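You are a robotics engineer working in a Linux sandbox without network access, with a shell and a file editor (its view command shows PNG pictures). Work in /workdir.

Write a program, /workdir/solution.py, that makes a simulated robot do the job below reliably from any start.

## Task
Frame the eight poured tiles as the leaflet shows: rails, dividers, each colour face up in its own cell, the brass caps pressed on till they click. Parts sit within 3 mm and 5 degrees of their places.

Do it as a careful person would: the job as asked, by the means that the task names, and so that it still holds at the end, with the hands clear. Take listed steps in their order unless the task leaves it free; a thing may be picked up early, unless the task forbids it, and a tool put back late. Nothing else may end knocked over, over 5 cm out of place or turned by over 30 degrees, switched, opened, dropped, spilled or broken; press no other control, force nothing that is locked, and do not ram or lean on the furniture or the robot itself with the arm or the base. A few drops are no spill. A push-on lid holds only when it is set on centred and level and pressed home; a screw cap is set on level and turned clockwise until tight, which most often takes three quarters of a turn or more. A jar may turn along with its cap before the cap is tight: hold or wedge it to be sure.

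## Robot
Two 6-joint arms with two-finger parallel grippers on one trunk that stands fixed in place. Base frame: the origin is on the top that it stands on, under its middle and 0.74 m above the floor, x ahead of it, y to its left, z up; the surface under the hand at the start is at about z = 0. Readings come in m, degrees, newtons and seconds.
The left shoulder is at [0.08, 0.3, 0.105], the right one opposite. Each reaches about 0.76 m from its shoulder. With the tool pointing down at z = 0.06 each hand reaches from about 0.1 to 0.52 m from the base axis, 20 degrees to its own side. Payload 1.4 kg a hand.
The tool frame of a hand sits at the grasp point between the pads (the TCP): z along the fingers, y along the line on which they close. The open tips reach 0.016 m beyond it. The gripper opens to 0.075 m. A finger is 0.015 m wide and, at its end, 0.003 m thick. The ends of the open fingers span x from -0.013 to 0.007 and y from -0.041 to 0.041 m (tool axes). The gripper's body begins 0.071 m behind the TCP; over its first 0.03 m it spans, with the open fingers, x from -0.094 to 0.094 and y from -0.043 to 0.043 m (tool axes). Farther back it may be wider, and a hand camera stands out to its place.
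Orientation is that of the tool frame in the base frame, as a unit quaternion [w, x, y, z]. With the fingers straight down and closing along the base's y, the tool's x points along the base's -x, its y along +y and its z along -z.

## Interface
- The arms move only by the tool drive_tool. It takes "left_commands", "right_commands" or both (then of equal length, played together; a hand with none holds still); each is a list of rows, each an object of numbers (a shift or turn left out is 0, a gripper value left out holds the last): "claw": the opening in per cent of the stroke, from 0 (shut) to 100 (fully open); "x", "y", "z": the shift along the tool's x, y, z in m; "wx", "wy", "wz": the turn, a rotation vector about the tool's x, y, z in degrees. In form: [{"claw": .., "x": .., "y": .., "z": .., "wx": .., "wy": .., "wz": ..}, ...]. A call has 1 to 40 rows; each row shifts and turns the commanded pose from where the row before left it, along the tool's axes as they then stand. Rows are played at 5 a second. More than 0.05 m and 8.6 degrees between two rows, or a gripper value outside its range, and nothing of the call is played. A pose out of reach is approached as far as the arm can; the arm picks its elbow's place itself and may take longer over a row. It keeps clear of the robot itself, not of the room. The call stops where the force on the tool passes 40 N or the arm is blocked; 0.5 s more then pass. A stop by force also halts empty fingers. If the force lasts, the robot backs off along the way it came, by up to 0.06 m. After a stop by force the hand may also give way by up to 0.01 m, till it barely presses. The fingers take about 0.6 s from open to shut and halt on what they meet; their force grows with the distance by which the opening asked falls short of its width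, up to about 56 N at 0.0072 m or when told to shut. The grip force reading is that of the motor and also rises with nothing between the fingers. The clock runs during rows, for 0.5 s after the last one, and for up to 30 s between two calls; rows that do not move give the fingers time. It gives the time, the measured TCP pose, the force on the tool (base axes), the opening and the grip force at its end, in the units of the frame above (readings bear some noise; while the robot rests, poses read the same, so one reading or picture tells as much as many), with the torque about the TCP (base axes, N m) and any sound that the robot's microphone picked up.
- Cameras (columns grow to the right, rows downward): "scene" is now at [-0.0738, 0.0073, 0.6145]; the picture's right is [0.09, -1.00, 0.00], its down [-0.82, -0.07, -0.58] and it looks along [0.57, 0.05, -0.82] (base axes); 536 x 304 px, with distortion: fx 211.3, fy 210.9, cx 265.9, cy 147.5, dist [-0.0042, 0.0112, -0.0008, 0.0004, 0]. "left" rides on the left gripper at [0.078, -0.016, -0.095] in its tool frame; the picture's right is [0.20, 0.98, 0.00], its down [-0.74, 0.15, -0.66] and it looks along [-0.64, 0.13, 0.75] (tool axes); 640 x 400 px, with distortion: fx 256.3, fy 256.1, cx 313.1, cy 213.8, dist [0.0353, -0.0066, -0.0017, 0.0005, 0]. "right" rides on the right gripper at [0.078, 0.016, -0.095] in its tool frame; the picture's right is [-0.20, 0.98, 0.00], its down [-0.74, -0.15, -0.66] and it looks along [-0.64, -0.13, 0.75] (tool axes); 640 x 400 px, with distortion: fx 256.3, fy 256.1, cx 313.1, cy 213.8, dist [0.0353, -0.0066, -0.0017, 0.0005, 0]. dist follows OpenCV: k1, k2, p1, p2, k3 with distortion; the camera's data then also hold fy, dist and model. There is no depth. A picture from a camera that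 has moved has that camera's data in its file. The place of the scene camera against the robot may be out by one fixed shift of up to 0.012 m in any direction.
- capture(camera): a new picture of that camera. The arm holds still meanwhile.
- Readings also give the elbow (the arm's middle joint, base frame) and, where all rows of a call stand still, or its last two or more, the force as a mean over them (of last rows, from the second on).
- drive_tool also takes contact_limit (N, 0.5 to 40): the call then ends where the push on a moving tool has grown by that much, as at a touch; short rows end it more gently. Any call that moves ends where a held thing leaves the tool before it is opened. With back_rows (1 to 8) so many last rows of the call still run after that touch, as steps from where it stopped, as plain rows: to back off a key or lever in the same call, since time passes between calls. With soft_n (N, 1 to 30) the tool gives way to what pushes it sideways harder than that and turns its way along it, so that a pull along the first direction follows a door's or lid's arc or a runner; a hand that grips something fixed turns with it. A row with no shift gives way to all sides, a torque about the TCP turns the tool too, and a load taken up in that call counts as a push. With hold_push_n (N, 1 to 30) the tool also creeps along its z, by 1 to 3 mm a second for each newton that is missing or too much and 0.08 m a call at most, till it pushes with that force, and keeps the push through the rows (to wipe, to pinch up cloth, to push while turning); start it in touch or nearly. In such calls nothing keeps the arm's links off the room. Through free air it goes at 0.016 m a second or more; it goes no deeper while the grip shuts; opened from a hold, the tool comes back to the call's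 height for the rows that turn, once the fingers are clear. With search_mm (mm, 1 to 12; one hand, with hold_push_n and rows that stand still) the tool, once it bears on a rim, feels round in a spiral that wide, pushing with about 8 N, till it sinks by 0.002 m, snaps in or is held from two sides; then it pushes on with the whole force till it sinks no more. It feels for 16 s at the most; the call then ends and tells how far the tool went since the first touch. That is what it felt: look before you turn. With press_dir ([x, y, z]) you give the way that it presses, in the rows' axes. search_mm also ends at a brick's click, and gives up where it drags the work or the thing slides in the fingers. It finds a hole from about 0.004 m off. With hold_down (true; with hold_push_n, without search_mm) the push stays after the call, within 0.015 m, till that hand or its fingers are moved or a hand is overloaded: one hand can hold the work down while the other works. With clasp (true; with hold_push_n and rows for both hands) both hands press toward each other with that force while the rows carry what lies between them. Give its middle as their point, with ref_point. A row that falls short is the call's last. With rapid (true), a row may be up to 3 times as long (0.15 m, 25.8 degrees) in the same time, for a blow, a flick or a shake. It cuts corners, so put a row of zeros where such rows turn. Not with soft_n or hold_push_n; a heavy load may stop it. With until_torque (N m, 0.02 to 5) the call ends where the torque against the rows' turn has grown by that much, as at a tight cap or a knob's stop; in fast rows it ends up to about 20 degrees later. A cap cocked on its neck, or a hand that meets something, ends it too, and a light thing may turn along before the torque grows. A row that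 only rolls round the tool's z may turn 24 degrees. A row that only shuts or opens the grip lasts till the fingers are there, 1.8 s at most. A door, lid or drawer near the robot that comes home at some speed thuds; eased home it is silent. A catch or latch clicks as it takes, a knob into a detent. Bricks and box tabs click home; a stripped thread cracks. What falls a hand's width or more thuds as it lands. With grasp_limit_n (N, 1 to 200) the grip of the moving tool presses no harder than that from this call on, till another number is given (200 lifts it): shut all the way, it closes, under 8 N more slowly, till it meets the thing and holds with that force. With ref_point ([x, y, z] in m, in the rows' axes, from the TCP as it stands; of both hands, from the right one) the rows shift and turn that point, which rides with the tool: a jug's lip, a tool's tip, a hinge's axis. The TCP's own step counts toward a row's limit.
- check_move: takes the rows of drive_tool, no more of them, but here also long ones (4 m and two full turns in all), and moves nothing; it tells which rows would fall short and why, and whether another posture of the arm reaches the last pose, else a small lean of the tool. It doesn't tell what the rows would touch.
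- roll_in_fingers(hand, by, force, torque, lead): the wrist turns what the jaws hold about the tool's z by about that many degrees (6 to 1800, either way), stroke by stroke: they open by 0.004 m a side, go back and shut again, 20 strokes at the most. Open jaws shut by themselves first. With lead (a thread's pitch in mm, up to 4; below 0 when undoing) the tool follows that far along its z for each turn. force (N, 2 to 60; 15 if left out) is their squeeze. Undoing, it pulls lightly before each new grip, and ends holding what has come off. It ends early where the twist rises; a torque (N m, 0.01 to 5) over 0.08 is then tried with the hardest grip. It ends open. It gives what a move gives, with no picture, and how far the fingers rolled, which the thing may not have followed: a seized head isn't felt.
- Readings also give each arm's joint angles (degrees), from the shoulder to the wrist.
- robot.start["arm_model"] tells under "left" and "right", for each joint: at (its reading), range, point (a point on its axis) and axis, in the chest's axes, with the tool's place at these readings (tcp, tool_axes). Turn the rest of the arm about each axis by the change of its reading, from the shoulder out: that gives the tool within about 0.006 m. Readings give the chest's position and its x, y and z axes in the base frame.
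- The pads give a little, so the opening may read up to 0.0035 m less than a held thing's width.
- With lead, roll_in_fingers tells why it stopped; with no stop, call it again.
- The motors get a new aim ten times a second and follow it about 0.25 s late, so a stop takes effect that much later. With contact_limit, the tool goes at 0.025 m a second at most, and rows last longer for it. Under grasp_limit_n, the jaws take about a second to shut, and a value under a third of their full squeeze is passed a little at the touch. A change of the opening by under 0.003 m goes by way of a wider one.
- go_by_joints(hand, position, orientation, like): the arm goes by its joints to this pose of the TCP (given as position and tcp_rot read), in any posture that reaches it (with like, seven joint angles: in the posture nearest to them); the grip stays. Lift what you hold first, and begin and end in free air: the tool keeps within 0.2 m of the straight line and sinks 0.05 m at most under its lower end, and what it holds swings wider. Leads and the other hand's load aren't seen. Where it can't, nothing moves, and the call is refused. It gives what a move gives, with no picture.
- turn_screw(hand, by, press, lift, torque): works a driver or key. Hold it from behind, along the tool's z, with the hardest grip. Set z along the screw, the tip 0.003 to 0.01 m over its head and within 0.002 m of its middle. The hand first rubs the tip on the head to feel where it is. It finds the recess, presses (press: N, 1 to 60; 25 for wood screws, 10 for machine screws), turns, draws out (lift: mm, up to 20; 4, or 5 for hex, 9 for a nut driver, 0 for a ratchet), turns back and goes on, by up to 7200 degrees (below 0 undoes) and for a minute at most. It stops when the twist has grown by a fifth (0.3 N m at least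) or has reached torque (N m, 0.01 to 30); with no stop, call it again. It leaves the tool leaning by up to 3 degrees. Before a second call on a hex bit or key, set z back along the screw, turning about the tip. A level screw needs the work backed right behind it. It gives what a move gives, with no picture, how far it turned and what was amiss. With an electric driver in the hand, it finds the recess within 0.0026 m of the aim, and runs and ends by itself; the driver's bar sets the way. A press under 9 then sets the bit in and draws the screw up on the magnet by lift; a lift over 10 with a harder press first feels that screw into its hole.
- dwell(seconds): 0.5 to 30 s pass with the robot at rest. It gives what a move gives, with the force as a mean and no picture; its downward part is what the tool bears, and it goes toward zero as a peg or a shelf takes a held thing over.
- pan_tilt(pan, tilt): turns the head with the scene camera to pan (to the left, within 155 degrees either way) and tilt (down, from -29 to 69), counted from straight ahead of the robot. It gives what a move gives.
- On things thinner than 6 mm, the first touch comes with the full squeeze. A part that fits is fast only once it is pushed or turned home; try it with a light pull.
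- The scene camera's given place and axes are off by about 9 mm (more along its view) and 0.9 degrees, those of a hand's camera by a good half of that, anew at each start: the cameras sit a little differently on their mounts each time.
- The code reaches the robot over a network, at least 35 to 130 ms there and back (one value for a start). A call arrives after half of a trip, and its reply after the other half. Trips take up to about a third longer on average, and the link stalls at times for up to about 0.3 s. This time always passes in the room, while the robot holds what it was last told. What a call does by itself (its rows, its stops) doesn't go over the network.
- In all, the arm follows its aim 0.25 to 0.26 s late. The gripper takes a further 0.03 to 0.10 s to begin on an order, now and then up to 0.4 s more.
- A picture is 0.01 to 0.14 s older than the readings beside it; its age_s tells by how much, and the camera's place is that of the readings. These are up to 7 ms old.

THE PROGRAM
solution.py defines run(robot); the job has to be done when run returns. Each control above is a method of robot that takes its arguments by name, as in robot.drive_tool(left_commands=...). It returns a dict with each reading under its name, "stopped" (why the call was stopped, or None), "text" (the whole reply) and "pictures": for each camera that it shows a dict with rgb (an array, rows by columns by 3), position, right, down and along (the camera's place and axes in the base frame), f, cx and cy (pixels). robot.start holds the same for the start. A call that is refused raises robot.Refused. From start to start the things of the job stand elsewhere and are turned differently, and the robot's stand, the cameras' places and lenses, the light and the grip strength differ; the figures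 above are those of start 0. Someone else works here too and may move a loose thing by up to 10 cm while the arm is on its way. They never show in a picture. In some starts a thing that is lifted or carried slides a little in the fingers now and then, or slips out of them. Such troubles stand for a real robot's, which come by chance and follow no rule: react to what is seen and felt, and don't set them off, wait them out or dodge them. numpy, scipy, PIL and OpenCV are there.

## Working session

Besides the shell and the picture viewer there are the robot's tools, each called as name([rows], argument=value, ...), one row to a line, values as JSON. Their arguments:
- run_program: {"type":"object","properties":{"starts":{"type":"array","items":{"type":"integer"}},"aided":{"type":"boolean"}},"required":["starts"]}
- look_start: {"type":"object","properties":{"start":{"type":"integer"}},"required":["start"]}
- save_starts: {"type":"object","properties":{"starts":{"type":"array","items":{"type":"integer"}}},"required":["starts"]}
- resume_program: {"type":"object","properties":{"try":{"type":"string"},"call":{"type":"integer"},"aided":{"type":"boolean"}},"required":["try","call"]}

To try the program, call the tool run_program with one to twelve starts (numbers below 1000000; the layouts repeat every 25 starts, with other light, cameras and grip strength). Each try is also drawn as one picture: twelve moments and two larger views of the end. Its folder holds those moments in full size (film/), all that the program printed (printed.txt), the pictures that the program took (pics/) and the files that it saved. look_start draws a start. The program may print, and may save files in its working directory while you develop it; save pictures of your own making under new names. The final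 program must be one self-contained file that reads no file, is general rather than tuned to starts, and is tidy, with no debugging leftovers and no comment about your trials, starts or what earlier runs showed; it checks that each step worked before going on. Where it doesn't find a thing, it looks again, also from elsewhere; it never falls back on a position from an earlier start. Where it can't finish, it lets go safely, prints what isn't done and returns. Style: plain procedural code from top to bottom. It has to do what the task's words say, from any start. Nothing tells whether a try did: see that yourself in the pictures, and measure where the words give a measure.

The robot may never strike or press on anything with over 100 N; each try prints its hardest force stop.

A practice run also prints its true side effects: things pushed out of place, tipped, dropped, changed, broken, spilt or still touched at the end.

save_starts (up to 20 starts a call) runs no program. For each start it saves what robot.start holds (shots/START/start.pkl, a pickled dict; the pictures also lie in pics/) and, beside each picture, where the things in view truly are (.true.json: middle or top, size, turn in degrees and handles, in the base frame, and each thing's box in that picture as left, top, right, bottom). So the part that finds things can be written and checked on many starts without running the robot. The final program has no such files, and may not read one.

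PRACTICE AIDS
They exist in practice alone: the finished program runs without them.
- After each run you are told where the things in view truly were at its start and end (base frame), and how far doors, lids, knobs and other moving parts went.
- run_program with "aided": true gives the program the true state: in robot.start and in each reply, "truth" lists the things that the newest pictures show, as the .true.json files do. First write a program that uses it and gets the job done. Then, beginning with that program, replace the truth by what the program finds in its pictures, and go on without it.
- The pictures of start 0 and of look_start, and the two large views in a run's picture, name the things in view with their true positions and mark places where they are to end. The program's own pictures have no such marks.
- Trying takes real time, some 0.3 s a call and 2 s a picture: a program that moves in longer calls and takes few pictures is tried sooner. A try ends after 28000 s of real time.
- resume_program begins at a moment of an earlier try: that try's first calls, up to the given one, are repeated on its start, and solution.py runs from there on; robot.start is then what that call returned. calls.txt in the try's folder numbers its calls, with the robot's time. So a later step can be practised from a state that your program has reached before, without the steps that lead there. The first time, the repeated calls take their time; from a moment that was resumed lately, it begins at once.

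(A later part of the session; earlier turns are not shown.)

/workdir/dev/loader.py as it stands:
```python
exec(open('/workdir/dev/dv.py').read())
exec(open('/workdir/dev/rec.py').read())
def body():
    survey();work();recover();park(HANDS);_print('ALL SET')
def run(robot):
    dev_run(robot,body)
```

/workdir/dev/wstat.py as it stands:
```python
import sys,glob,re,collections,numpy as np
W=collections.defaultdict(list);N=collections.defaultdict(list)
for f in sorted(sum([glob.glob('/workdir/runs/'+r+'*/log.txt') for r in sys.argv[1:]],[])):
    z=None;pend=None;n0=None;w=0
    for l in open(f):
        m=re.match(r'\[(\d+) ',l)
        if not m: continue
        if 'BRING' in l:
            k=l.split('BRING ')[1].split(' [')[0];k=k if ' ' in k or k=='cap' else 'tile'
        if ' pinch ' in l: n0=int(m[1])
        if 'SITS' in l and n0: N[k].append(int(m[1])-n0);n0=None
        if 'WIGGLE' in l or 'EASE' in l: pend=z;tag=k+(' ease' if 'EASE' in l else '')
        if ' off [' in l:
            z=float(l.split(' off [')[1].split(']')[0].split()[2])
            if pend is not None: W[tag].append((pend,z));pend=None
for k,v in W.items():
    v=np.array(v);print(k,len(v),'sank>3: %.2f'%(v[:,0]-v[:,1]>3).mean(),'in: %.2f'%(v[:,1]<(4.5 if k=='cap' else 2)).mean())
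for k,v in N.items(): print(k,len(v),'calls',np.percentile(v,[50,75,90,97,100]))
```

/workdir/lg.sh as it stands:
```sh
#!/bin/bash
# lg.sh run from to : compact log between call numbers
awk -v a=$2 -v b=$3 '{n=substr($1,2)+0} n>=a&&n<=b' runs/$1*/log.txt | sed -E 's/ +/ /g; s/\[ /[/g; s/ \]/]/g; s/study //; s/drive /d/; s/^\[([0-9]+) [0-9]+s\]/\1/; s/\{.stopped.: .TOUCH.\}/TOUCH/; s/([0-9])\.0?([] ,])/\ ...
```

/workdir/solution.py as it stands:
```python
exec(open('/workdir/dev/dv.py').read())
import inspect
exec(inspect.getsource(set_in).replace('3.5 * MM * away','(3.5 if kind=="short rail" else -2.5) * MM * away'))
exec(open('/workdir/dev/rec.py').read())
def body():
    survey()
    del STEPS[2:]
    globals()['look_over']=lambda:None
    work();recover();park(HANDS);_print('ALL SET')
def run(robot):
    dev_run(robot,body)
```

```bash
cd /workdir; rm -f runs/03[78]*/view_*.pkl runs/03[78]*/state_*.pkl; rm -rf runs/03[5-8]*/pics; du -sh /workdir runs shots dev; df -h /workdir | tail -1; cp dev/loader.py solution.py
```

```text
839M	/workdir
/dev/vda        252G  2.4G   79G   3% /
```

run_program(starts=[270,271,272,273,274,275,277,278,279,280], aided=true)

```text
start 270: the program ran to its end; ended at 865 s after 621 calls; force stops 0; side effects: none; picture: runs/039_start270/film.png
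truly, at the start (base frame, m): long frame rail middle [0.51, 0.025, 0.006], turned -90.0 degrees; short frame rail middle [0.15, -0.044, 0.006], turned 94.0 degrees; long frame rail middle [0.23, 0.025, 0.006], turned -84.0 degrees; short frame rail middle [0.18, -0.197, 0.006], turned 153.0 degrees; long divider middle [0.343, -0.285, 0.005], turned 0.0 degrees; short divider middle [0.359, -0.209, 0.005], turned -77.0 degrees; short divider middle [0.459, -0.202, 0.005], turned 74.0 degrees; short divider middle [0.501, -0.331, 0.005], turned -161.0 degrees; teal poured tile middle [0.411, 0.31, 0.01], turned 10.0 degrees; gold poured tile middle [0.295, 0.305, 0.01], turned 163.0 degrees; cream poured tile middle [0.501, 0.218, 0.01], turned -103.0 degrees; green poured tile middle [0.194, 0.281, 0.01], turned -32.0 degrees; blue poured tile middle [0.257, 0.395, 0.01], turned 52.0 degrees; purple poured tile middle [0.529, 0.355, 0.01], turned 163.0 degrees; pink poured tile middle [0.408, 0.409, 0.01], turned 99.0 degrees; red poured tile middle [0.363, 0.223, 0.01], turned -148.0 degrees
truly, at the end (base frame, m): long frame rail middle [0.293, 0.025, 0.019], turned -90.0 degrees; short frame rail middle [0.363, 0.158, 0.019], turned -180.0 degrees; long frame rail middle [0.432, 0.026, 0.019], turned -90.0 degrees; short frame rail middle [0.364, -0.108, 0.019], turned -180.0 degrees; long divider middle [0.363, 0.026, 0.018], turned 90.0 degrees; short divider middle [0.363, 0.09, 0.018], turned 0.0 degrees; short divider middle [0.363, -0.038, 0.018], turned 1.0 degrees; short divider middle [0.363, 0.026, 0.018], turned 0.0 degrees; teal poured tile middle [0.395, 0.122, 0.023], turned 90.0 degrees; gold poured tile middle [0.395, 0.058, 0.023], turned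 -180.0 degrees; cream poured tile middle [0.396, -0.005, 0.023], turned 0.0 degrees; green poured tile middle [0.395, -0.071, 0.023], turned -90.0 degrees; blue poured tile middle [0.331, 0.121, 0.023], turned 90.0 degrees; purple poured tile middle [0.329, 0.058, 0.023], turned -180.0 degrees; pink poured tile middle [0.33, -0.006, 0.023], turned 180.0 degrees; red poured tile middle [0.331, -0.071, 0.023], turned -90.0 degrees
ALL SET

start 271: the program ran to its end; ended at 901 s after 696 calls; force stops 0; side effects: none; picture: runs/039_start271/film.png
truly, at the start (base frame, m): long frame rail middle [0.512, -0.069, 0.006], turned -91.0 degrees; short frame rail middle [0.182, -0.15, 0.006], turned 85.0 degrees; long frame rail middle [0.24, -0.019, 0.006], turned -90.0 degrees; short frame rail middle [0.206, -0.375, 0.006], turned -122.0 degrees; long divider middle [0.454, -0.444, 0.005], turned -1.0 degrees; short divider middle [0.637, -0.36, 0.005], turned 96.0 degrees; short divider middle [0.522, -0.272, 0.005], turned -2.0 degrees; short divider middle [0.405, -0.343, 0.005], turned -89.0 degrees; teal poured tile middle [0.435, 0.337, 0.01], turned -170.0 degrees; gold poured tile middle [0.156, 0.018, 0.01], turned -36.0 degrees; cream poured tile middle [0.348, 0.212, 0.01], turned -138.0 degrees; green poured tile middle [0.275, 0.326, 0.01], turned -109.0 degrees; blue poured tile middle [0.449, 0.203, 0.01], turned -16.0 degrees; purple poured tile middle [0.24, 0.216, 0.01], turned -59.0 degrees; pink poured tile middle [0.068, 0.121, 0.01], turned 90.0 degrees; red poured tile middle [0.558, 0.272, 0.01], turned 102.0 degrees
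truly, at the end (base frame, m): long frame rail middle [0.294, -0.075, 0.019], turned -90.0 degrees; short frame rail middle [0.363, -0.209, 0.019], turned 0.0 degrees; long frame rail middle [0.432, -0.076, 0.019], turned -90.0 degrees; short frame rail middle [0.363, 0.058, 0.019], turned 0.0 degrees; long divider middle [0.363, -0.075, 0.018], turned -89.0 degrees; short divider middle [0.363, -0.075, 0.018], turned 0.0 degrees; short divider middle [0.363, -0.139, 0.018], turned 1.0 degrees; short divider middle [0.363, -0.011, 0.018], turned 0.0 degrees; teal poured tile middle [0.394, 0.02, 0.023], turned 90.0 degrees; gold poured tile middle [0.394, -0.043, 0.023], turned 91.0 degrees; cream poured tile middle [0.395, -0.107, 0.023], turned -90.0 degrees; green poured tile middle [0.395, -0.169, 0.023], turned 91.0 degrees; blue poured tile middle [0.33, 0.02, 0.023], turned 90.0 degrees; purple poured tile middle [0.33, -0.043, 0.023], turned 0.0 degrees; pink poured tile middle [0.33, -0.107, 0.023], turned -90.0 degrees; red poured tile middle [0.333, -0.172, 0.023], turned 0.0 degrees
ALL SET

start 272: the program ran to its end; ended at 1012 s after 777 calls; force stops 0; side effects: none; picture: runs/039_start272/film.png
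truly, at the start (base frame, m): long frame rail middle [0.511, 0.013, 0.006], turned -88.0 degrees; short frame rail middle [0.409, -0.335, 0.006], turned -166.0 degrees; long frame rail middle [0.179, 0.014, 0.006], turned -100.0 degrees; short frame rail middle [0.3, -0.22, 0.006], turned 8.0 degrees; long divider middle [0.343, -0.285, 0.005], turned 0.0 degrees; short divider middle [0.426, -0.211, 0.005], turned -87.0 degrees; short divider middle [0.458, -0.212, 0.005], turned -90.0 degrees; short divider middle [0.526, -0.379, 0.005], turned -97.0 degrees; teal poured tile middle [0.388, 0.242, 0.01], turned 115.0 degrees; gold poured tile middle [0.276, 0.226, 0.01], turned -136.0 degrees; cream poured tile middle [0.485, 0.442, 0.01], turned 51.0 degrees; green poured tile middle [0.266, 0.458, 0.01], turned 61.0 degrees; blue poured tile middle [0.302, 0.333, 0.01], turned 6.0 degrees; purple poured tile middle [0.501, 0.345, 0.01], turned 130.0 degrees; pink poured tile middle [0.487, 0.235, 0.01], turned -111.0 degrees; red poured tile middle [0.153, 0.226, 0.01], turned -135.0 degrees
truly, at the end (base frame, m): long frame rail middle [0.294, 0.024, 0.019], turned -90.0 degrees; short frame rail middle [0.364, -0.109, 0.019], turned -180.0 degrees; long frame rail middle [0.433, 0.024, 0.019], turned -90.0 degrees; short frame rail middle [0.364, 0.158, 0.019], turned 0.0 degrees; long divider middle [0.364, 0.025, 0.018], turned 90.0 degrees; short divider middle [0.364, 0.09, 0.018], turned -1.0 degrees; short divider middle [0.364, -0.038, 0.018], turned -3.0 degrees; short divider middle [0.364, 0.026, 0.018], turned -2.0 degrees; teal poured tile middle [0.397, 0.12, 0.023], turned 90.0 degrees; gold poured tile middle [0.395, 0.057, 0.023],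 turned -90.0 degrees; cream poured tile middle [0.396, -0.008, 0.023], turned 0.0 degrees; green poured tile middle [0.396, -0.072, 0.023], turned 90.0 degrees; blue poured tile middle [0.331, 0.121, 0.023], turned 90.0 degrees; purple poured tile middle [0.331, 0.059, 0.023], turned 179.0 degrees; pink poured tile middle [0.332, -0.004, 0.023], turned -92.0 degrees; red poured tile middle [0.331, -0.072, 0.023], turned 90.0 degrees
ALL SET

start 273: the program ran to its end; ended at 884 s after 598 calls; force stops 0; side effects: none; picture: runs/039_start273/film.png
truly, at the start (base frame, m): long frame rail middle [0.495, -0.061, 0.006], turned -90.0 degrees; short frame rail middle [0.138, -0.12, 0.006], turned -141.0 degrees; long frame rail middle [0.249, -0.013, 0.006], turned -93.0 degrees; short frame rail middle [0.252, -0.277, 0.006], turned -2.0 degrees; long divider middle [0.315, -0.381, 0.005], turned -10.0 degrees; short divider middle [0.422, -0.264, 0.005], turned -87.0 degrees; short divider middle [0.471, -0.284, 0.005], turned -71.0 degrees; short divider middle [0.59, -0.333, 0.005], turned 68.0 degrees; teal poured tile middle [0.255, 0.334, 0.01], turned -78.0 degrees; gold poured tile middle [0.308, 0.21, 0.01], turned 59.0 degrees; cream poured tile middle [0.664, 0.315, 0.01], turned -167.0 degrees; green poured tile middle [0.141, 0.006, 0.01], turned 152.0 degrees; blue poured tile middle [0.429, 0.351, 0.01], turned -157.0 degrees; purple poured tile middle [0.386, 0.26, 0.01], turned -84.0 degrees; pink poured tile middle [0.214, 0.254, 0.01], turned -93.0 degrees; red poured tile middle [0.487, 0.177, 0.01], turned -80.0 degrees
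truly, at the end (base frame, m): long frame rail middle [0.293, -0.025, 0.019], turned -90.0 degrees; short frame rail middle [0.363, 0.109, 0.019], turned 0.0 degrees; long frame rail middle [0.432, -0.025, 0.019], turned -90.0 degrees; short frame rail middle [0.363, -0.158, 0.019], turned 0.0 degrees; long divider middle [0.362, -0.025, 0.018], turned 90.0 degrees; short divider middle [0.363, 0.039, 0.018], turned 0.0 degrees; short divider middle [0.362, -0.088, 0.018], turned -1.0 degrees; short divider middle [0.362, -0.025, 0.018], turned 179.0 degrees; teal poured tile middle [0.394, 0.071, 0.023], turned 0.0 degrees; gold poured tile middle [0.393, 0.006, 0.023], turned 180.0 degrees; cream poured tile middle [0.395, -0.057, 0.023], turned 180.0 degrees; green poured tile middle [0.394, -0.12, 0.023], turned 180.0 degrees; blue poured tile middle [0.33, 0.072, 0.023], turned -90.0 degrees; purple poured tile middle [0.329, 0.007, 0.023], turned 0.0 degrees; pink poured tile middle [0.33, -0.057, 0.023], turned 0.0 degrees; red poured tile middle [0.331, -0.119, 0.023], turned -90.0 degrees
ALL SET

start 274: the program ran to its end; ended at 976 s after 699 calls; force stops 0; side effects: none; picture: runs/039_start274/film.png
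truly, at the start (base frame, m): long frame rail middle [0.507, 0.006, 0.006], turned -88.0 degrees; short frame rail middle [0.277, -0.344, 0.006], turned 5.0 degrees; long frame rail middle [0.151, 0.027, 0.006], turned 107.0 degrees; short frame rail middle [0.167, -0.205, 0.006], turned -2.0 degrees; long divider middle [0.331, -0.3, 0.005], turned -1.0 degrees; short divider middle [0.599, -0.204, 0.005], turned 76.0 degrees; short divider middle [0.471, -0.217, 0.005], turned 49.0 degrees; short divider middle [0.527, -0.33, 0.005], turned 13.0 degrees; teal poured tile middle [0.394, 0.427, 0.01], turned 140.0 degrees; gold poured tile middle [0.493, 0.3, 0.01], turned -84.0 degrees; cream poured tile middle [0.607, 0.359, 0.01], turned 21.0 degrees; green poured tile middle [0.362, 0.263, 0.01], turned -93.0 degrees; blue poured tile middle [0.226, 0.398, 0.01], turned 121.0 degrees; purple poured tile middle [0.489, 0.219, 0.01], turned 115.0 degrees; pink poured tile middle [0.244, 0.252, 0.01], turned 77.0 degrees; red poured tile middle [0.03, 0.132, 0.01], turned -154.0 degrees
truly, at the end (base frame, m): long frame rail middle [0.294, 0.025, 0.019], turned -90.0 degrees; short frame rail middle [0.364, -0.108, 0.019], turned 0.0 degrees; long frame rail middle [0.433, 0.026, 0.019], turned 90.0 degrees; short frame rail middle [0.363, 0.159, 0.019], turned 0.0 degrees; long divider middle [0.363, 0.026, 0.018], turned 91.0 degrees; short divider middle [0.364, -0.037, 0.018], turned 0.0 degrees; short divider middle [0.363, 0.09, 0.018], turned 0.0 degrees; short divider middle [0.364, 0.027, 0.018], turned 1.0 degrees; teal poured tile middle [0.396, 0.121, 0.023], turned 90.0 degrees; gold poured tile middle [0.397, 0.058, 0.023], turned -179.0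 degrees; cream poured tile middle [0.397, -0.005, 0.023], turned 91.0 degrees; green poured tile middle [0.396, -0.07, 0.023], turned 1.0 degrees; blue poured tile middle [0.33, 0.123, 0.023], turned 180.0 degrees; purple poured tile middle [0.331, 0.058, 0.023], turned -179.0 degrees; pink poured tile middle [0.331, -0.005, 0.023], turned -180.0 degrees; red poured tile middle [0.331, -0.069, 0.023], turned 0.0 degrees
ALL SET

start 275: the program ran to its end; ended at 946 s after 723 calls; force stops 0; side effects: none; picture: runs/039_start275/film.png
truly, at the start (base frame, m): long frame rail middle [0.497, 0.035, 0.006], turned -89.0 degrees; short frame rail middle [0.295, -0.173, 0.006], turned -3.0 degrees; long frame rail middle [0.17, 0.032, 0.006], turned 75.0 degrees; short frame rail middle [0.285, -0.236, 0.006], turned 9.0 degrees; long divider middle [0.343, -0.285, 0.005], turned 0.0 degrees; short divider middle [0.411, -0.212, 0.005], turned -99.0 degrees; short divider middle [0.577, -0.308, 0.005], turned 64.0 degrees; short divider middle [0.442, -0.348, 0.005], turned -9.0 degrees; teal poured tile middle [0.199, 0.361, 0.01], turned 114.0 degrees; gold poured tile middle [0.272, 0.451, 0.01], turned 80.0 degrees; cream poured tile middle [0.499, 0.243, 0.01], turned 92.0 degrees; green poured tile middle [0.251, 0.245, 0.01], turned -167.0 degrees; blue poured tile middle [0.581, 0.399, 0.01], turned -179.0 degrees; purple poured tile middle [0.464, 0.356, 0.01], turned 129.0 degrees; pink poured tile middle [0.175, 0.246, 0.01], turned -6.0 degrees; red poured tile middle [0.358, 0.282, 0.01], turned -170.0 degrees
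truly, at the end (base frame, m): long frame rail middle [0.294, 0.025, 0.019], turned -90.0 degrees; short frame rail middle [0.364, 0.159, 0.019], turned 0.0 degrees; long frame rail middle [0.433, 0.025, 0.019], turned 90.0 degrees; short frame rail middle [0.364, -0.108, 0.019], turned 0.0 degrees; long divider middle [0.363, 0.025, 0.018], turned 90.0 degrees; short divider middle [0.363, 0.09, 0.018], turned -180.0 degrees; short divider middle [0.363, -0.039, 0.018], turned 180.0 degrees; short divider middle [0.363, 0.025, 0.018], turned 0.0 degrees; teal poured tile middle [0.393, 0.121, 0.023], turned -90.0 degrees; gold poured tile middle [0.394, 0.059, 0.023], turned 90.0 degrees; cream poured tile middle [0.395, -0.007, 0.023], turned 90.0 degrees; green poured tile middle [0.395, -0.071, 0.023], turned -180.0 degrees; blue poured tile middle [0.331, 0.122, 0.023], turned 90.0 degrees; purple poured tile middle [0.331, 0.057, 0.023], turned 180.0 degrees; pink poured tile middle [0.331, -0.007, 0.023], turned -90.0 degrees; red poured tile middle [0.332, -0.071, 0.023], turned -90.0 degrees
ALL SET

start 277: the program ran to its end; ended at 1196 s after 934 calls; force stops 0; side effects: none; picture: runs/039_start277/film.png
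truly, at the start (base frame, m): long frame rail middle [0.504, -0.146, 0.006], turned -90.0 degrees; short frame rail middle [0.336, -0.377, 0.006], turned 5.0 degrees; long frame rail middle [0.24, -0.165, 0.006], turned -96.0 degrees; short frame rail middle [0.151, -0.421, 0.006], turned -17.0 degrees; long divider middle [0.343, -0.485, 0.005], turned 0.0 degrees; short divider middle [0.51, -0.433, 0.005], turned -108.0 degrees; short divider middle [0.492, -0.556, 0.005], turned -179.0 degrees; short divider middle [0.64, -0.51, 0.005], turned -165.0 degrees; teal poured tile middle [0.462, 0.128, 0.01], turned 97.0 degrees; gold poured tile middle [0.241, 0.083, 0.01], turned 39.0 degrees; cream poured tile middle [0.588, 0.217, 0.01], turned -20.0 degrees; green poured tile middle [0.12, -0.022, 0.01], turned 143.0 degrees; blue poured tile middle [0.145, -0.18, 0.01], turned -44.0 degrees; purple poured tile middle [0.369, 0.191, 0.01], turned -157.0 degrees; pink poured tile middle [0.141, 0.194, 0.01], turned -23.0 degrees; red poured tile middle [0.383, 0.052, 0.01], turned 64.0 degrees
truly, at the end (base frame, m): long frame rail middle [0.293, -0.176, 0.019], turned -90.0 degrees; short frame rail middle [0.362, -0.042, 0.019], turned 0.0 degrees; long frame rail middle [0.432, -0.176, 0.019], turned -90.0 degrees; short frame rail middle [0.363, -0.309, 0.019], turned 0.0 degrees; long divider middle [0.362, -0.175, 0.018], turned 90.0 degrees; short divider middle [0.362, -0.11, 0.018], turned -1.0 degrees; short divider middle [0.363, -0.239, 0.018], turned 180.0 degrees; short divider middle [0.362, -0.174, 0.018], turned -180.0 degrees; teal poured tile middle [0.394, -0.079, 0.023], turned 90.0 degrees; gold poured tile middle [0.393, -0.143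, 0.023], turned 0.0 degrees; cream poured tile middle [0.393, -0.207, 0.023], turned -90.0 degrees; green poured tile middle [0.395, -0.27, 0.023], turned -180.0 degrees; blue poured tile middle [0.329, -0.078, 0.023], turned -1.0 degrees; purple poured tile middle [0.329, -0.142, 0.023], turned -90.0 degrees; pink poured tile middle [0.329, -0.205, 0.023], turned -180.0 degrees; red poured tile middle [0.329, -0.272, 0.023], turned 0.0 degrees
ALL SET

start 278: the program ran to its end; ended at 989 s after 654 calls; force stops 0; side effects: none; picture: runs/039_start278/film.png
truly, at the start (base frame, m): long frame rail middle [0.504, 0.055, 0.006], turned -89.0 degrees; short frame rail middle [0.212, -0.173, 0.006], turned -15.0 degrees; long frame rail middle [0.225, 0.026, 0.006], turned -83.0 degrees; short frame rail middle [0.26, -0.242, 0.006], turned 1.0 degrees; long divider middle [0.343, -0.285, 0.005], turned 0.0 degrees; short divider middle [0.661, -0.278, 0.005], turned -175.0 degrees; short divider middle [0.442, -0.204, 0.005], turned -33.0 degrees; short divider middle [0.592, -0.175, 0.005], turned 179.0 degrees; teal poured tile middle [0.469, 0.386, 0.01], turned 56.0 degrees; gold poured tile middle [0.145, 0.247, 0.01], turned -175.0 degrees; cream poured tile middle [0.61, 0.364, 0.01], turned 157.0 degrees; green poured tile middle [0.229, 0.217, 0.01], turned -74.0 degrees; blue poured tile middle [0.405, 0.249, 0.01], turned -108.0 degrees; purple poured tile middle [0.484, 0.263, 0.01], turned -109.0 degrees; pink poured tile middle [0.326, 0.347, 0.01], turned -93.0 degrees; red poured tile middle [0.343, 0.475, 0.01], turned -42.0 degrees
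truly, at the end (base frame, m): long frame rail middle [0.294, 0.025, 0.019], turned -90.0 degrees; short frame rail middle [0.364, 0.158, 0.019], turned 0.0 degrees; long frame rail middle [0.433, 0.025, 0.019], turned -90.0 degrees; short frame rail middle [0.364, -0.108, 0.019], turned 0.0 degrees; long divider middle [0.363, 0.025, 0.018], turned 90.0 degrees; short divider middle [0.363, -0.038, 0.018], turned 179.0 degrees; short divider middle [0.364, 0.09, 0.018], turned 0.0 degrees; short divider middle [0.364, 0.026, 0.018], turned 180.0 degrees; teal poured tile middle [0.396, 0.121, 0.023], turned 0.0 degrees; gold poured tile middle [0.395, 0.059, 0.023], turned 90.0 degrees; cream poured tile middle [0.397, -0.008, 0.023], turned 180.0 degrees; green poured tile middle [0.395, -0.071, 0.023], turned -90.0 degrees; blue poured tile middle [0.33, 0.122, 0.023], turned 0.0 degrees; purple poured tile middle [0.331, 0.058, 0.023], turned 0.0 degrees; pink poured tile middle [0.33, -0.006, 0.023], turned 0.0 degrees; red poured tile middle [0.33, -0.071, 0.023], turned 0.0 degrees
ALL SET

start 279: the program ran to its end; ended at 990 s after 768 calls; force stops 0; side effects: none; picture: runs/039_start279/film.png
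truly, at the start (base frame, m): long frame rail middle [0.498, -0.103, 0.006], turned -91.0 degrees; short frame rail middle [0.26, -0.292, 0.006], turned 8.0 degrees; long frame rail middle [0.152, -0.037, 0.006], turned -97.0 degrees; short frame rail middle [0.214, -0.147, 0.006], turned -92.0 degrees; long divider middle [0.33, -0.375, 0.005], turned 2.0 degrees; short divider middle [0.441, -0.305, 0.005], turned 171.0 degrees; short divider middle [0.46, -0.43, 0.005], turned -169.0 degrees; short divider middle [0.605, -0.359, 0.005], turned 72.0 degrees; teal poured tile middle [0.501, 0.17, 0.01], turned 84.0 degrees; gold poured tile middle [0.292, 0.333, 0.01], turned 121.0 degrees; cream poured tile middle [0.429, 0.259, 0.01], turned -61.0 degrees; green poured tile middle [0.424, 0.136, 0.01], turned 17.0 degrees; blue poured tile middle [0.333, 0.23, 0.01], turned -67.0 degrees; purple poured tile middle [0.246, 0.125, 0.01], turned -102.0 degrees; pink poured tile middle [0.125, 0.178, 0.01], turned -151.0 degrees; red poured tile middle [0.46, 0.35, 0.01], turned -130.0 degrees
truly, at the end (base frame, m): long frame rail middle [0.433, -0.074, 0.019], turned -90.0 degrees; short frame rail middle [0.364, -0.208, 0.019], turned 0.0 degrees; long frame rail middle [0.294, -0.075, 0.019], turned -90.0 degrees; short frame rail middle [0.362, 0.059, 0.019], turned -180.0 degrees; long divider middle [0.364, -0.075, 0.018], turned 91.0 degrees; short divider middle [0.364, -0.011, 0.018], turned -179.0 degrees; short divider middle [0.365, -0.138, 0.018], turned -178.0 degrees; short divider middle [0.364, -0.075, 0.018], turned 2.0 degrees; teal poured tile middle [0.395, 0.022, 0.023], turned 90.0 degrees; gold poured tile middle [0.396, -0.042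, 0.023], turned -180.0 degrees; cream poured tile middle [0.396, -0.105, 0.023], turned 3.0 degrees; green poured tile middle [0.397, -0.171, 0.023], turned 91.0 degrees; blue poured tile middle [0.331, 0.022, 0.023], turned 1.0 degrees; purple poured tile middle [0.33, -0.043, 0.023], turned 0.0 degrees; pink poured tile middle [0.331, -0.108, 0.023], turned -88.0 degrees; red poured tile middle [0.33, -0.171, 0.023], turned -179.0 degrees
ALL SET

start 280: the program ran to its end; ended at 909 s after 694 calls; force stops 0; side effects: none; picture: runs/039_start280/film.png
truly, at the start (base frame, m): long frame rail middle [0.507, -0.095, 0.006], turned -90.0 degrees; short frame rail middle [0.283, -0.272, 0.006], turned -13.0 degrees; long frame rail middle [0.165, -0.082, 0.006], turned -113.0 degrees; short frame rail middle [0.298, -0.329, 0.006], turned 0.0 degrees; long divider middle [0.174, -0.43, 0.005], turned 14.0 degrees; short divider middle [0.375, -0.432, 0.005], turned 174.0 degrees; short divider middle [0.439, -0.316, 0.005], turned -56.0 degrees; short divider middle [0.621, -0.382, 0.005], turned 84.0 degrees; teal poured tile middle [0.372, 0.211, 0.01], turned 27.0 degrees; gold poured tile middle [0.334, 0.126, 0.01], turned 109.0 degrees; cream poured tile middle [0.639, 0.264, 0.01], turned -170.0 degrees; green poured tile middle [0.374, 0.336, 0.01], turned 104.0 degrees; blue poured tile middle [0.278, 0.318, 0.01], turned 94.0 degrees; purple poured tile middle [0.463, 0.119, 0.01], turned -87.0 degrees; pink poured tile middle [0.195, 0.143, 0.01], turned -93.0 degrees; red poured tile middle [0.221, 0.226, 0.01], turned 133.0 degrees
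truly, at the end (base frame, m): long frame rail middle [0.432, -0.075, 0.019], turned -90.0 degrees; short frame rail middle [0.362, -0.208, 0.019], turned 0.0 degrees; long frame rail middle [0.293, -0.075, 0.019], turned -90.0 degrees; short frame rail middle [0.363, 0.059, 0.019], turned 0.0 degrees; long divider middle [0.363, -0.074, 0.018], turned 90.0 degrees; short divider middle [0.364, -0.074, 0.018], turned 180.0 degrees; short divider middle [0.363, -0.011, 0.018], turned 0.0 degrees; short divider middle [0.362, -0.138, 0.018], turned 180.0 degrees; teal poured tile middle [0.396, 0.021, 0.023], turned 0.0 degrees; gold poured tile middle [0.395, -0.043, 0.023], turned -180.0 degrees; cream poured tile middle [0.394, -0.107, 0.023], turned 180.0 degrees; green poured tile middle [0.396, -0.171, 0.023], turned 0.0 degrees; blue poured tile middle [0.33, 0.023, 0.023], turned -180.0 degrees; purple poured tile middle [0.329, -0.043, 0.023], turned 0.0 degrees; pink poured tile middle [0.329, -0.107, 0.023], turned 0.0 degrees; red poured tile middle [0.33, -0.17, 0.023], turned 0.0 degrees
ALL SET
```

```bash
cd /workdir; python3 dev/wstat.py 039; grep -H "PRINT\|FINAL\|ADJUST\|MAKEROOM" runs/039*/log.txt | cut -c14-200; echo; grep -H "REFIT" runs/039*/log.txt | grep -v "0. 0. 0. 0. 0. 0." | cut -c14-170; grep -c "snap" runs/039*/log.txt
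```

```text
long rail 8 sank>3: 0.88 in: 0.75
short rail ease 15 sank>3: 0.67 in: 0.73
cap 7 sank>3: 0.86 in: 0.86
long divider 4 sank>3: 0.75 in: 0.75
short divider 70 sank>3: 0.46 in: 0.31
short rail 12 sank>3: 0.58 in: 0.25
tile 11 sank>3: 0.36 in: 0.09
long rail 20 calls [15.   18.25 19.3  28.45 37.  ]
short rail 20 calls [19.   21.   33.2  50.48 71.  ]
cap 40 calls [14.   15.   18.   19.66 24.  ]
long divider 10 calls [19.5  23.5  28.3  30.19 31.  ]
short divider 35 calls [22.   28.5  37.6  66.48 69.  ]
tile 82 calls [13.  15.  25.9 44.7 66. ]
t270/log.txt:[31 62s] PRINT Trying again: the long rail is not where it was
t270/log.txt:[96 177s] PRINT Trying again: the long rail slipped out
t270/log.txt:[620 858s] FINAL [0.6, 1.2, 1.0, 0.3, 1.1, 0.4, 0.3, 1.0, 0.2, 0.2, 0.1, 0.5, 0.7, 0.8, 1.6, 0.6, 0.0, 1.9, 0.4, 0.6]
t271/log.txt:[475 640s] PRINT Trying again: the teal is not where it was
t271/log.txt:[695 893s] FINAL [0.6, 0.7, 1.1, 0.8, 1.1, 0.9, 0.6, 1.1, 0.2, 0.2, 0.5, 0.2, 0.5, 0.3, 0.3, 0.9, 1.2, 0.8, 0.9, 1.9]
t272/log.txt:[357 501s] PRINT Trying again: the long divider has shifted
t272/log.txt:[364 510s] ADJUST long divider 2.2
t272/log.txt:[577 783s] PRINT Trying again: the left arm stopped: stopped in row 1 (left hand): the held thing left the tool; the commanded pose is now the measured one
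t272/log.txt:[748 984s] ADJUST red 2.6
t272/log.txt:[776 1005s] FINAL [0.6, 1.5, 1.0, 2.1, 0.4, 1.1, 1.1, 1.2, 1.1, 1.2, 1.2, 1.6, 1.7, 0.8, 0.8, 1.9, 0.7, 2.1, 3.3, 0.9]
t273/log.txt:[597 876s] FINAL [0.6, 0.6, 0.5, 1.4, 1.2, 0.5, 1.0, 0.7, 0.3, 0.7, 0.7, 0.4, 0.7, 1.3, 1.1, 0.8, 1.5, 0.8, 0.5, 1.2]
t274/log.txt:[85 167s] PRINT Trying again: the left arm stopped: stopped in row 7 (left hand): the held thing left the tool; the commanded pose is now the measured one
t274/log.txt:[519 756s] PRINT Trying again: the cream is not seen in the fingers
t274/log.txt:[698 968s] FINAL [0.9, 0.7, 1.5, 0.9, 1.0, 1.0, 0.8, 0.5, 0.8, 1.1, 0.6, 1.6, 1.0, 1.3, 1.9, 1.1, 1.7, 1.4, 1.5, 0.4]
t275/log.txt:[324 443s] PRINT Trying again: the long divider has shifted
t275/log.txt:[331 454s] ADJUST long divider 1.6
t275/log.txt:[439 600s] PRINT Trying again: the short divider has turned in the fingers
t275/log.txt:[446 609s] ADJUST long divider 1.1
t275/log.txt:[722 938s] FINAL [0.8, 0.6, 1.3, 1.8, 1.1, 0.6, 1.4, 1.4, 0.5, 0.7, 0.9, 0.2, 1.6, 2.2, 0.4, 1.0, 1.3, 0.3, 0.9, 1.9]
t277/log.txt:[240 320s] PRINT Trying again: the right arm stopped: stopped in row 9 (right hand): the held thing left the tool; the commanded pose is now the measured one
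t277/log.txt:[386 508s] PRINT Trying again: the long divider has shifted
t277/log.txt:[393 518s] ADJUST long divider 1.4
t277/log.txt:[447 585s] ADJUST long divider 1.2
t277/log.txt:[674 872s] PRINT Trying again: the cream is not under the fingers
t277/log.txt:[915 1173s] ADJUST green 2.9
t277/log.txt:[933 1191s] FINAL [0.9, 1.2, 0.5, 2.2, 1.2, 0.9, 0.5, 1.2, 0.3, 0.8, 0.7, 0.3, 0.4, 0.9, 1.3, 0.4, 1.1, 1.3, 1.8, 2.1]
t278/log.txt:[75 138s] PRINT Trying again: the left arm stopped: stopped in row 8 (left hand): the held thing left the tool; the commanded pose is now the measured one
t278/log.txt:[653 982s] FINAL [1.3, 0.5, 1.4, 1.8, 1.5, 1.3, 1.4, 1.2, 0.6, 1.9, 1.5, 1.1, 1.4, 1.6, 2.3, 1.5, 0.9, 0.1, 0.1, 0.6]
t279/log.txt:[516 648s] PRINT Trying again: the fingers did not get down around the pink
t279/log.txt:[545 684s] PRINT Trying again: the pink has turned in the fingers
t279/log.txt:[672 861s] PRINT Trying again: the red does not go in
t279/log.txt:[767 984s] FINAL [0.9, 1.3, 2.0, 1.1, 1.4, 1.4, 0.9, 0.6, 0.8, 1.0, 1.4, 1.1, 2.0, 1.4, 2.2, 1.3, 1.5, 0.9, 1.2, 1.0]
t280/log.txt:[519 706s] PRINT Trying again: the cream is not seen in the fingers
t280/log.txt:[693 901s] FINAL [1.3, 0.6, 0.8, 0.9, 0.1, 0.6, 0.5, 0.3, 0.7, 0.9, 0.1, 1.3, 1.1, 0.9, 1.2, 1.7, 1.8, 1.4, 1.6, 0.7]

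t270/log.txt:[177 286s] REFIT short rail 0.83 0.94 [ 0.4 -0.2  0.7  0.4  0.9  0.2]
t270/log.txt:[328 489s] REFIT short divider 0.71 0.88 [-0.3 -0.2  0.3  0.5 -0.5 -0.3]
t270/log.txt:[413 597s] REFIT short divider 0.66 0.97 [ 0.1  0.4 -1.7  0.7  0.3  0.1]
t271/log.txt:[432 568s] REFIT short divider 0.53 0.88 [-2.  -0.  -2.1 -0.2  6.  -0.5]
t271/log.txt:[610 793s] REFIT blue 0.81 0.93 [-0.5  0.3  0.6  0.1  1.2 -0.3]
t272/log.txt:[75 123s] REFIT long rail 0.46 0.94 [ 4.2  0.8  4.3  0.3  0.3 -0.5]
t272/log.txt:[443 609s] REFIT short divider 0.8 0.99 [ 0.6  0.1 -1.8 -0.3  0.9  0.8]
t272/log.txt:[576 782s] REFIT cream 0.26 0.52 [-5.9 -0.1 -2.  -0.1  5.1 -0. ]
t272/log.txt:[627 844s] REFIT green 0.83 0.97 [ 0.  -0.  -0.   0.1  1.4 -0.5]
t274/log.txt:[140 268s] REFIT short rail 0.64 0.98 [-1.3  0.5 -1.  -0.1 -6.5 -1.2]
t274/log.txt:[575 830s] REFIT green 0.34 0.7 [ 3.2 -0.7 -3.8  0.4  0.5 -0.6]
t274/log.txt:[592 844s] REFIT green 0.1 0.79 [-3.   0.2  0.7  0.4  1.9  0.7]
t274/log.txt:[660 919s] REFIT pink 0.79 0.92 [ 0.6 -0.4 -1.4  0.1  2.2  0.4]
t275/log.txt:[420 566s] REFIT short divider 0.68 0.94 [-1.6  0.4 -4.1  0.   5.  -0.5]
t278/log.txt:[190 344s] REFIT short rail 0.81 0.91 [ 0.1  0.1 -0.2 -0.4  0.2  0.2]
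t278/log.txt:[447 719s] REFIT short divider 0.86 1.0 [-2.8  0.2  1.5  0.  -0.4  0. ]
t279/log.txt:[96 130s] REFIT short rail 0.67 0.87 [ 0.5  0.3 -1.   0.1  0.3  0.3]
t279/log.txt:[496 621s] REFIT purple 0.73 0.92 [-0.5  0.   0.5  0.2  1.9 -0. ]
t280/log.txt:[580 774s] REFIT green 0.74 0.9 [-0.3  0.   0.7  0.1  0.9  0.3]
runs/039_start270/log.txt:4
runs/039_start271/log.txt:4
runs/039_start272/log.txt:4
runs/039_start273/log.txt:4
runs/039_start274/log.txt:4
runs/039_start275/log.txt:4
runs/039_start277/log.txt:4
runs/039_start278/log.txt:4
runs/039_start279/log.txt:4
runs/039_start280/log.txt:4
```

```bash
cd /workdir; ./lg.sh 039_start272 676 777 170
```

```text
676 dl 7 17.9 6 F [-1.9, 2, 0] op 0.0489 TOUCH
677 dl 1 2.2 6 F [-1.5, 0.7, -0.3] op 0.0489 TOUCH
678 l 0.97 cam 0.8 held 53:1.00:0.95 slid [-0.2 -0.2 -1] off [0.8 -0.3 -1 -0 -1 0.1] true z 23 t0 
679 dl 2 0 200 F [0, 0, 0.9] op 0.0566 
681 dl 2 0 200 F [0.4, 0, -0.7] op 0.0745 
682 l 0.97 cam 0.6 
682 SITS True 64 0.97 0.91 0.97 [-0.9 0.3 -0.1 -0 -0 0.4] true z 23 t0
682 === BRING pink [-32 -32]
682 plan pink [485 244] l c0.1 p15 h0 
683 dl 2 0 200 F [-0.5, 0.6, 0.3] op 0.0719 
685 l 0.91 cam 0.3 
686 dl 2 0 200 F [0.4, -0.8, 0.8] op 0.0613 
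688 l 0.92 cam 1 
690 dl 2 8.7 12 F [0.8, 0.5, 1.8] op 0.0613 
691 dl 2 0 200 F [1.8, 0, 0.5] op 0.0486 
691 pinch [1.4 -1.2 20.6] op [0.0486, 0.0751]
693 l 0.95 cam 0.9 held 75:1.00:0.95 slid [0.3 0.2 -0.1] 
695 l 0.96 cam 0.3 held 76:0.96:0.83 slid [0 -0 0.2] off [-1.5 2.7 25.9 -0.3 -0.1 -0.2] true z 49 t0 
697 l 0.97 cam 0.4 held 75:0.96:0.82 slid [-0.1 0.1 -0.1] off [0.4 1.1 15.3 0.3 0.1 0.2] true z 39 t1 
698 dl 7 18.5 6 F [-0.4, 1.8, -0.5] op 0.0486 TOUCH
699 dl 2 3.2 6 F [-0.9, 1.3, 0.9] op 0.0486 TOUCH
700 l 0.97 cam 0.6 held 52:0.96:0.83 slid [-0.3 -0 -0.7] off [1.5 0.1 -0.2 0.1 -0.7 0.3] true z 23 t1 
701 dl 2 0 200 F [-1.8, 0.7, -0.4] op 0.056 
703 dl 2 0 200 F [-1.9, 0.9, -1.1] op 0.075 
704 l 0.95 cam 0.7 
704 SITS True 63 0.87 0.82 0.97 [0.2 -0.1 0 -0 0 0.2] true z 23 t0
704 === BRING red [-32 -96]
704 plan red [149 237] r c2.9 p40 h0 
705 dr 2 0 200 F [-0.4, -1.3, 1.4] op 0.0719 
709 r 0.91 cam 0.2 
710 dr 2 0 200 F [0.9, 0.1, 0.2] op 0.061 
712 r 0.97 cam 0.4 
714 dr 2 7.9 12 F [0.7, 2, 0.4] op 0.061 
715 dr 2 0 200 F [0, 0.7, 0.2] op 0.0488 
715 pinch [2.5 2 20.6] op [0.075, 0.0488]
717 r 0.00 cam 0 held 67:0.88:0.94 slid [-1 -0.9 0.5] 
719 r 0.84 cam 0.5 held 67:0.82:0.94 slid [-0.1 -0.3 0.5] off [0.1 -0.3 23.7 -0.2 0.6 0.2] true z 47 t1 ['short divider:23:0.39']
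721 r 0.82 cam 1.4 held 67:0.96:0.94 slid [0.2 0.1 0] off [1 -0.6 14.9 0.4 -0.1 -0.3] true z 38 t1 
722 dr 7 18.2 6 F [-0.8, -1.2, -0.2] op 0.0488 TOUCH
723 dr 3 7.6 6 F [-0.9, -2, 0] op 0.0488 TOUCH
724 r 0.84 cam 0.9 held 40:0.80:0.80 slid [-0.2 -0.1 0.1] off [0.8 -0.5 4.4 -0.1 -0.5 -0.2] true z 28 t2 
724 REFIT red 0.8 0.8 [0 0 0 0 0 0]
727 r 0.84 cam 0.4 held 67:0.70:0.81 slid [0 -0 -0.1] off [-1.3 1.2 12.3 0.7 0.4 0.2] true z 35 t1 
728 dr 7 16.9 6 F [-1.4, -0.5, 1.1] op 0.0488 TOUCH
729 dr 6 15.1 6 F [-0.5, 0.8, -0.9] op 0.0488 TOUCH
730 r 0.83 cam 0.7 held 67:0.73:0.81 slid [-0 -0.1 -0] off [-0.9 0.9 12.3 0.6 0.3 0.4] true z 35 t1 
735 r 0.85 cam 0.6 held 68:0.93:0.94 slid [0.3 0.1 0] off [-1.1 -0.1 13.2 0.1 0.4 -0.1] true z 37 t1 
736 dr 7 17 6 F [-0.2, 0.1, -0.9] op 0.0488 TOUCH
737 dr 6 14.4 6 F [-0.4, -0.8, -1.6] op 0.0488 TOUCH
738 dr 3 6.3 6 F [-1.4, -2.1, -0.5] op 0.0488 TOUCH
739 dr 2 4.8 6 F [-0.4, 0.4, -1.1] op 0.0488 TOUCH
740 r 0.85 cam 0.3 held 40:0.90:0.89 slid [-0.1 -0 -0.3] off [1.7 1.2 1.8 0.4 -0.6 -0.2] true z 25 t2 
741 dr 2 0 200 F [-1.2, -0.4, -0.8] op 0.0548 
743 dr 2 0 200 F [-0.2, -0.6, -0.8] op 0.0749 
744 r 0.77 cam 0.6 
744 SITS True 57 0.95 0.87 0.85 [-0.4 1.9 -0.1 -0 -0 -1.2] true z 23 t0
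746 r 0.88 cam 0.7 
748 r 0.80 cam 1.1 
748 ADJUST red 2.6
749 dr 2 0 200 F [-1.6, -2.2, -0.6] op 0.0716 
751 r 0.91 cam 0.5 ['short divider:57:0.44']
752 dr 2 0 200 F [-0.6, -0.8, -0.6] op 0.0547 
754 r 0.94 cam 0.3 
756 dr 3 9.3 12 F [-0.4, 0.3, 0.7] op 0.0547 
757 dr 2 0 200 F [-0.9, -1.6, 2.4] op 0.049 
757 pinch [3.6 1 20.9] op [0.075, 0.049]
758 r 0.92 cam 0.5 held 48:0.90:0.64 slid [-0.5 -0.3 -0.2] off [-0.4 2 -0.1 -0.1 -0.2 -1.8] true z 23 t0 ['short divider:16:0.38']
760 r 0.91 cam 0.5 held 48:0.92:0.64 slid [-0 -0.1 -0.1] off [0.1 2.4 -0.1 0 -0.3 -0.5] true z 23 t0 ['short divider:25:0.40']
762 r 0.94 cam 0.3 held 49:1.00:0.93 slid [-0.2 0.2 -0.1] off [0.8 1.6 0 0.3 -0 0.1] true z 23 t0 ['short divider:30:0.47']
764 r 0.94 cam 0.4 held 48:1.00:0.93 slid [-0.2 0.2 -0.1] off [0.9 1.4 -0 0.4 -0.3 0.1] true z 23 t0 
766 r 0.95 cam 0.2 held 48:1.00:0.93 slid [-0.2 0.2 -0.1] off [1.1 1.3 -0.1 0.3 -0.3 0.1] true z 23 t0 
768 r 0.96 cam 0.3 held 47:0.89:0.57 slid [-0.1 0.1 -0.1] off [-0.4 -1.2 0.2 -0.4 0 0.1] true z 23 t1 
770 r 0.95 cam 0.1 held 47:0.91:0.64 slid [-0 0.1 -0] off [-0.4 -1.2 0.2 -0.4 0 0] true z 23 t1 
772 r 0.96 cam 0 held 47:0.98:0.86 slid [-0.1 0.1 -0.1] off [-0.2 -0.8 -0 -0.2 -0.1 0.1] true z 23 t1 
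773 dr 2 0 200 F [-1.8, -1.4, -0.5] op 0.0547 
775 dr 2 0 200 F [0, -0.9, -0.8] op 0.0748 
776 r 0.95 cam 0.7 
776 SITS True 59 0.98 0.94 0.94 [-0.4 -0.8 -0 -0 0 -0.1] true z 23 t0
776 FINAL [0.6, 1.5, 1, 2.1, 0.4, 1.1, 1.1, 1.2, 1.1, 1.2, 1.2, 1.6, 1.7, 0.8, 0.8, 1.9, 0.7, 2.1, 3.3, 0.9]
777 real 1440.247151374817
```

```bash
cd /workdir; ./lg.sh 039_start279 503 700 150 | grep -v " d[lr] "
```

```text
503 l 0.96 cam 0.3 held 54:0.94:0.92 slid [-0.3 -0 -1.2] off [0.3 -0.2 0.3 0.1 -1.6 -0] true z 24 t1 
507 l 0.95 cam 0.3 
507 SITS True 68 0.93 0.81 0.86 [-0.9 0.7 -0 -0 -0 0.3] true z 23 t0
507 === BRING pink [-32 -32]
507 plan pink [115 181] l c3.4 p25 h1 
510 l 0.97 cam 0.9 
513 l 0.89 cam 0.6 
516 PRINT Trying again: the fingers did not get down around the pink
517 === BRING pink [-32 -32]
517 plan pink [114 181] l c3.6 p-15 h-0 
520 l 0.91 cam 0.8 
523 l 0.80 cam 1 
526 pinch [-0.7 0.2 20.1] op [0.0489, 0.0747]
528 l 0.00 cam 0 held 91:0.92:0.86 slid [-0.2 0.1 1.2] 
530 l 0.94 cam 1.6 held 80:0.69:0.68 slid [3.3 1.1 0.2] off [3 0.4 24.9 -0.2 0.4 0.1] true z 51 t1 
530 REFIT pink 0.69 0.69 [0 0 0 0 0 0]
532 l 0.94 cam 0.6 held 98:0.73:0.68 slid [0.7 1.6 3] off [1.3 2.5 13.6 0.4 -3 -0.2] true z 41 t1 
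536 l 0.95 cam 0.8 held 98:0.63:0.72 slid [0.8 -0.2 4.4] off [0.3 1.6 6.7 0.3 -5.3 -0.5] true z 34 t3 
539 l 0.90 cam 0.9 held 98:0.64:0.68 slid [0.3 0.3 0.7] off [-1 1.6 16.7 -0.3 -0.3 -0.1] true z 44 t8 
544 l 0.94 cam 0.5 held 98:0.57:0.60 slid [0.2 -0 1.2] off [0.9 2.4 8.7 0.1 -1.6 -0] true z 37 t8 
545 PRINT Trying again: the pink has turned in the fingers
546 PUT pink 1 [197 -82 10]
549 l 0.91 cam 4.2 held 98:0.64:0.72 slid [-0.2 0.1 -0.5] ['green:19:0.26']
553 === BRING pink [-32 -32]
553 SEARCH pink [196.68 -80.53 10]
556 r 0.90 cam 1.1 ['short divider:72:0.35']
558 r 0.90 cam 1.6 
560 r 0.89 cam 0.7 
562 r 0.91 cam 0.6 ['short divider:30:0.30']
562 EXAMINED True pink [200 -80 10] tilt 0 from [198 -82] [([0.205, -0.084, 0.01], -45, 0)]
562 plan pink [200 -80] r c0.1 p15 h0 
565 r 0.91 cam 0.7 ['short divider:26:0.35']
568 r 0.87 cam 0.5 ['short divider:20:0.25']
571 pinch [1.5 -0.3 21] op [0.0609, 0.0484]
573 r 0.91 cam 0.2 held 82:0.91:0.90 slid [-0.5 0.1 -0.3] ['short divider:24:0.29']
575 r 0.92 cam 0.5 held 82:0.89:0.89 slid [0.1 0.2 -0] off [1.5 1 26.9 0.4 -0 -0.1] true z 50 t1 ['short divider:25:0.28']
578 r 0.91 cam 0.5 held 81:0.89:0.94 slid [0.1 -0 -0.1] off [0.6 -1.1 14.1 -0.1 -0.1 -0.3] true z 37 t0 ['short divider:17:0.29', 'short divider:66:0.
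581 r 0.94 cam 0.3 held 54:0.93:0.93 slid [-0.1 0.1 -0.3] off [0.2 -1.1 -0.4 -0.1 -0.5 -0.1] true z 23 t0 
585 r 0.86 cam 0.3 ['short divider:31:0.32', 'short divider:108:0.35']
585 SITS True 68 0.81 0.79 0.9 [-0.3 -0.1 -0 0 -0 0.1] true z 23 t0
585 === BRING red [-32 -96]
585 plan red [449 358] l c2.3 p30 h0 
589 l 0.93 cam 1 
592 l 0.95 cam 0.2 
595 pinch [3.7 0.6 21.6] op [0.0489, 0.0745]
597 l 0.89 cam 0.1 held 107:0.95:0.96 slid [-0.4 -0.2 -0.1] 
599 l 0.92 cam 1.4 held 107:0.92:0.85 slid [-0.2 0.1 0.3] off [-1.7 0.9 26.2 0.2 -0.5 -0.3] true z 50 t1 
601 l 0.89 cam 1 held 107:0.91:0.88 slid [-0.1 0.1 0.2] off [-0.5 2.9 14.8 0.4 0.2 0.2] true z 38 t0 
604 l 0.94 cam 0.5 held 60:0.77:0.79 slid [-0.1 0.1 0.1] off [-0 3 9.7 0.4 0.1 0.3] true z 33 t0 
604 REFIT red 0.77 0.77 [0 0 0 0 0 0]
608 l 0.90 cam 0.8 held 106:0.86:0.81 slid [-0.1 0.1 -0.1] off [-0 1.6 13.5 -0.2 -0.1 0] true z 37 t0 
611 l 0.95 cam 0.3 held 60:0.75:0.83 slid [-0 0 0] off [-0.4 1.9 9.6 -0.2 -0.2 0.1] true z 33 t1 
614 l 0.93 cam 0.4 held 106:0.84:0.81 slid [0 0.1 -0] off [1 -0.6 16.9 -0.2 -0.2 -0.1] true z 41 t1 
617 l 0.91 cam 0.4 held 106:0.86:0.81 slid [-0.1 0 0] off [0.1 0.7 14.3 0.1 -0 -0.1] true z 38 t0 
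620 l 0.89 cam 0.5 held 106:0.84:0.81 slid [0.1 0 0] off [0 -0 16.5 -0.2 -0 0] true z 40 t1 
623 l 0.92 cam 0.3 held 106:0.88:0.88 slid [-0 -0 0] off [-0.8 1.2 13.4 -0 0.1 0] true z 37 t0 
626 l 0.92 cam 0.8 held 106:0.87:0.85 slid [-0 0.1 -0] off [1 -1.8 17.1 -0.3 -0.1 0] true z 41 t1 
629 l 0.89 cam 0.5 held 106:0.83:0.77 slid [-0 0 0.1] off [0.5 -1 14.1 -0.1 0 0] true z 38 t1 
629 WIGGLE 3.8
633 l 0.95 cam 0.8 held 106:0.90:0.92 slid [0 0 0] off [-1.7 1.8 10.2 -0.5 -0 -0.3] true z 34 t1 
633 WIGGLE 3.8
637 l 0.95 cam 0.2 held 106:0.87:0.81 slid [0 0 0.1] off [0.3 0.3 9.8 -0.5 0.2 -0.2] true z 34 t1 
640 l 0.90 cam 1.1 held 106:0.78:0.85 slid [-0 0 -0] off [1.5 -0.1 15.6 0.2 0.2 -0.2] true z 39 t0 
644 l 0.94 cam 0.3 held 106:0.86:0.85 slid [0 -0 0] off [0.7 0.7 9.4 0.3 0.2 -0.1] true z 33 t0 
644 WIGGLE 4.0
649 l 0.93 cam 0.4 held 106:0.56:0.77 slid [0 -0.1 0.1] off [-0.3 -1.4 9.9 -0.4 -0.4 0.1] true z 34 t1 
649 REFIT red 0.56 0.56 [0 0 0 0 0 0]
652 l 0.89 cam 0.3 held 106:0.83:0.81 slid [0 0 -0.1] off [0.3 -1.4 16.1 0 -0.3 -0.1] true z 40 t1 
656 l 0.93 cam 0.4 held 106:0.75:0.81 slid [-0 -0 -0] off [-0.5 0.4 10.9 -0.2 -0.1 -0] true z 35 t1 
656 WIGGLE 4.2
660 l 0.90 cam 0.2 held 106:0.69:0.81 slid [-0 -0 0.1] off [0.3 -1.3 10.8 -0.7 -0.1 0] true z 34 t1 
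663 l 0.88 cam 0.7 held 106:0.86:0.88 slid [0 0.1 -0.1] off [1.4 -1.1 16 -0.2 -0.1 -0.1] true z 40 t1 
667 l 0.93 cam 0.4 held 106:0.90:0.81 slid [0 0 0.1] off [0.5 0.4 10.2 0.1 0.1 -0.1] true z 34 t0 
667 WIGGLE 4.4
671 l 0.93 cam 0.4 held 106:0.82:0.85 slid [0 -0 0] off [0.7 -1.3 9.7 -0.5 -0.1 -0.1] true z 33 t1 
672 PRINT Trying again: the red does not go in
673 PUT red 1 [199 -109 10]
675 l 0.97 cam 0.7 held 106:0.90:0.96 slid [0.1 -0.1 -0] 
679 === BRING red [-32 -96]
679 SEARCH red [198.29 -108.37 10]
682 r 0.93 cam 1 
684 r 0.88 cam 1.5 
686 r 0.90 cam 0.9 
688 r 0.90 cam 0.3 ['short divider:22:0.45']
688 EXAMINED True red [198 -106 10] tilt 0 from [196 -108] [([0.203, -0.109, 0.01], -173, 0)]
688 plan red [198 -106] r c1.3 p15 h0 
691 r 0.89 cam 0.5 
694 r 0.86 cam 0.3 
697 pinch [1.6 0.6 20.5] op [0.0608, 0.0487]
699 r 0.87 cam 0.3 held 84:0.77:0.72 slid [-0.1 0.2 -0.3] 
699 REFIT red 0.77 0.77 [0 0 0 0 0 0]
```

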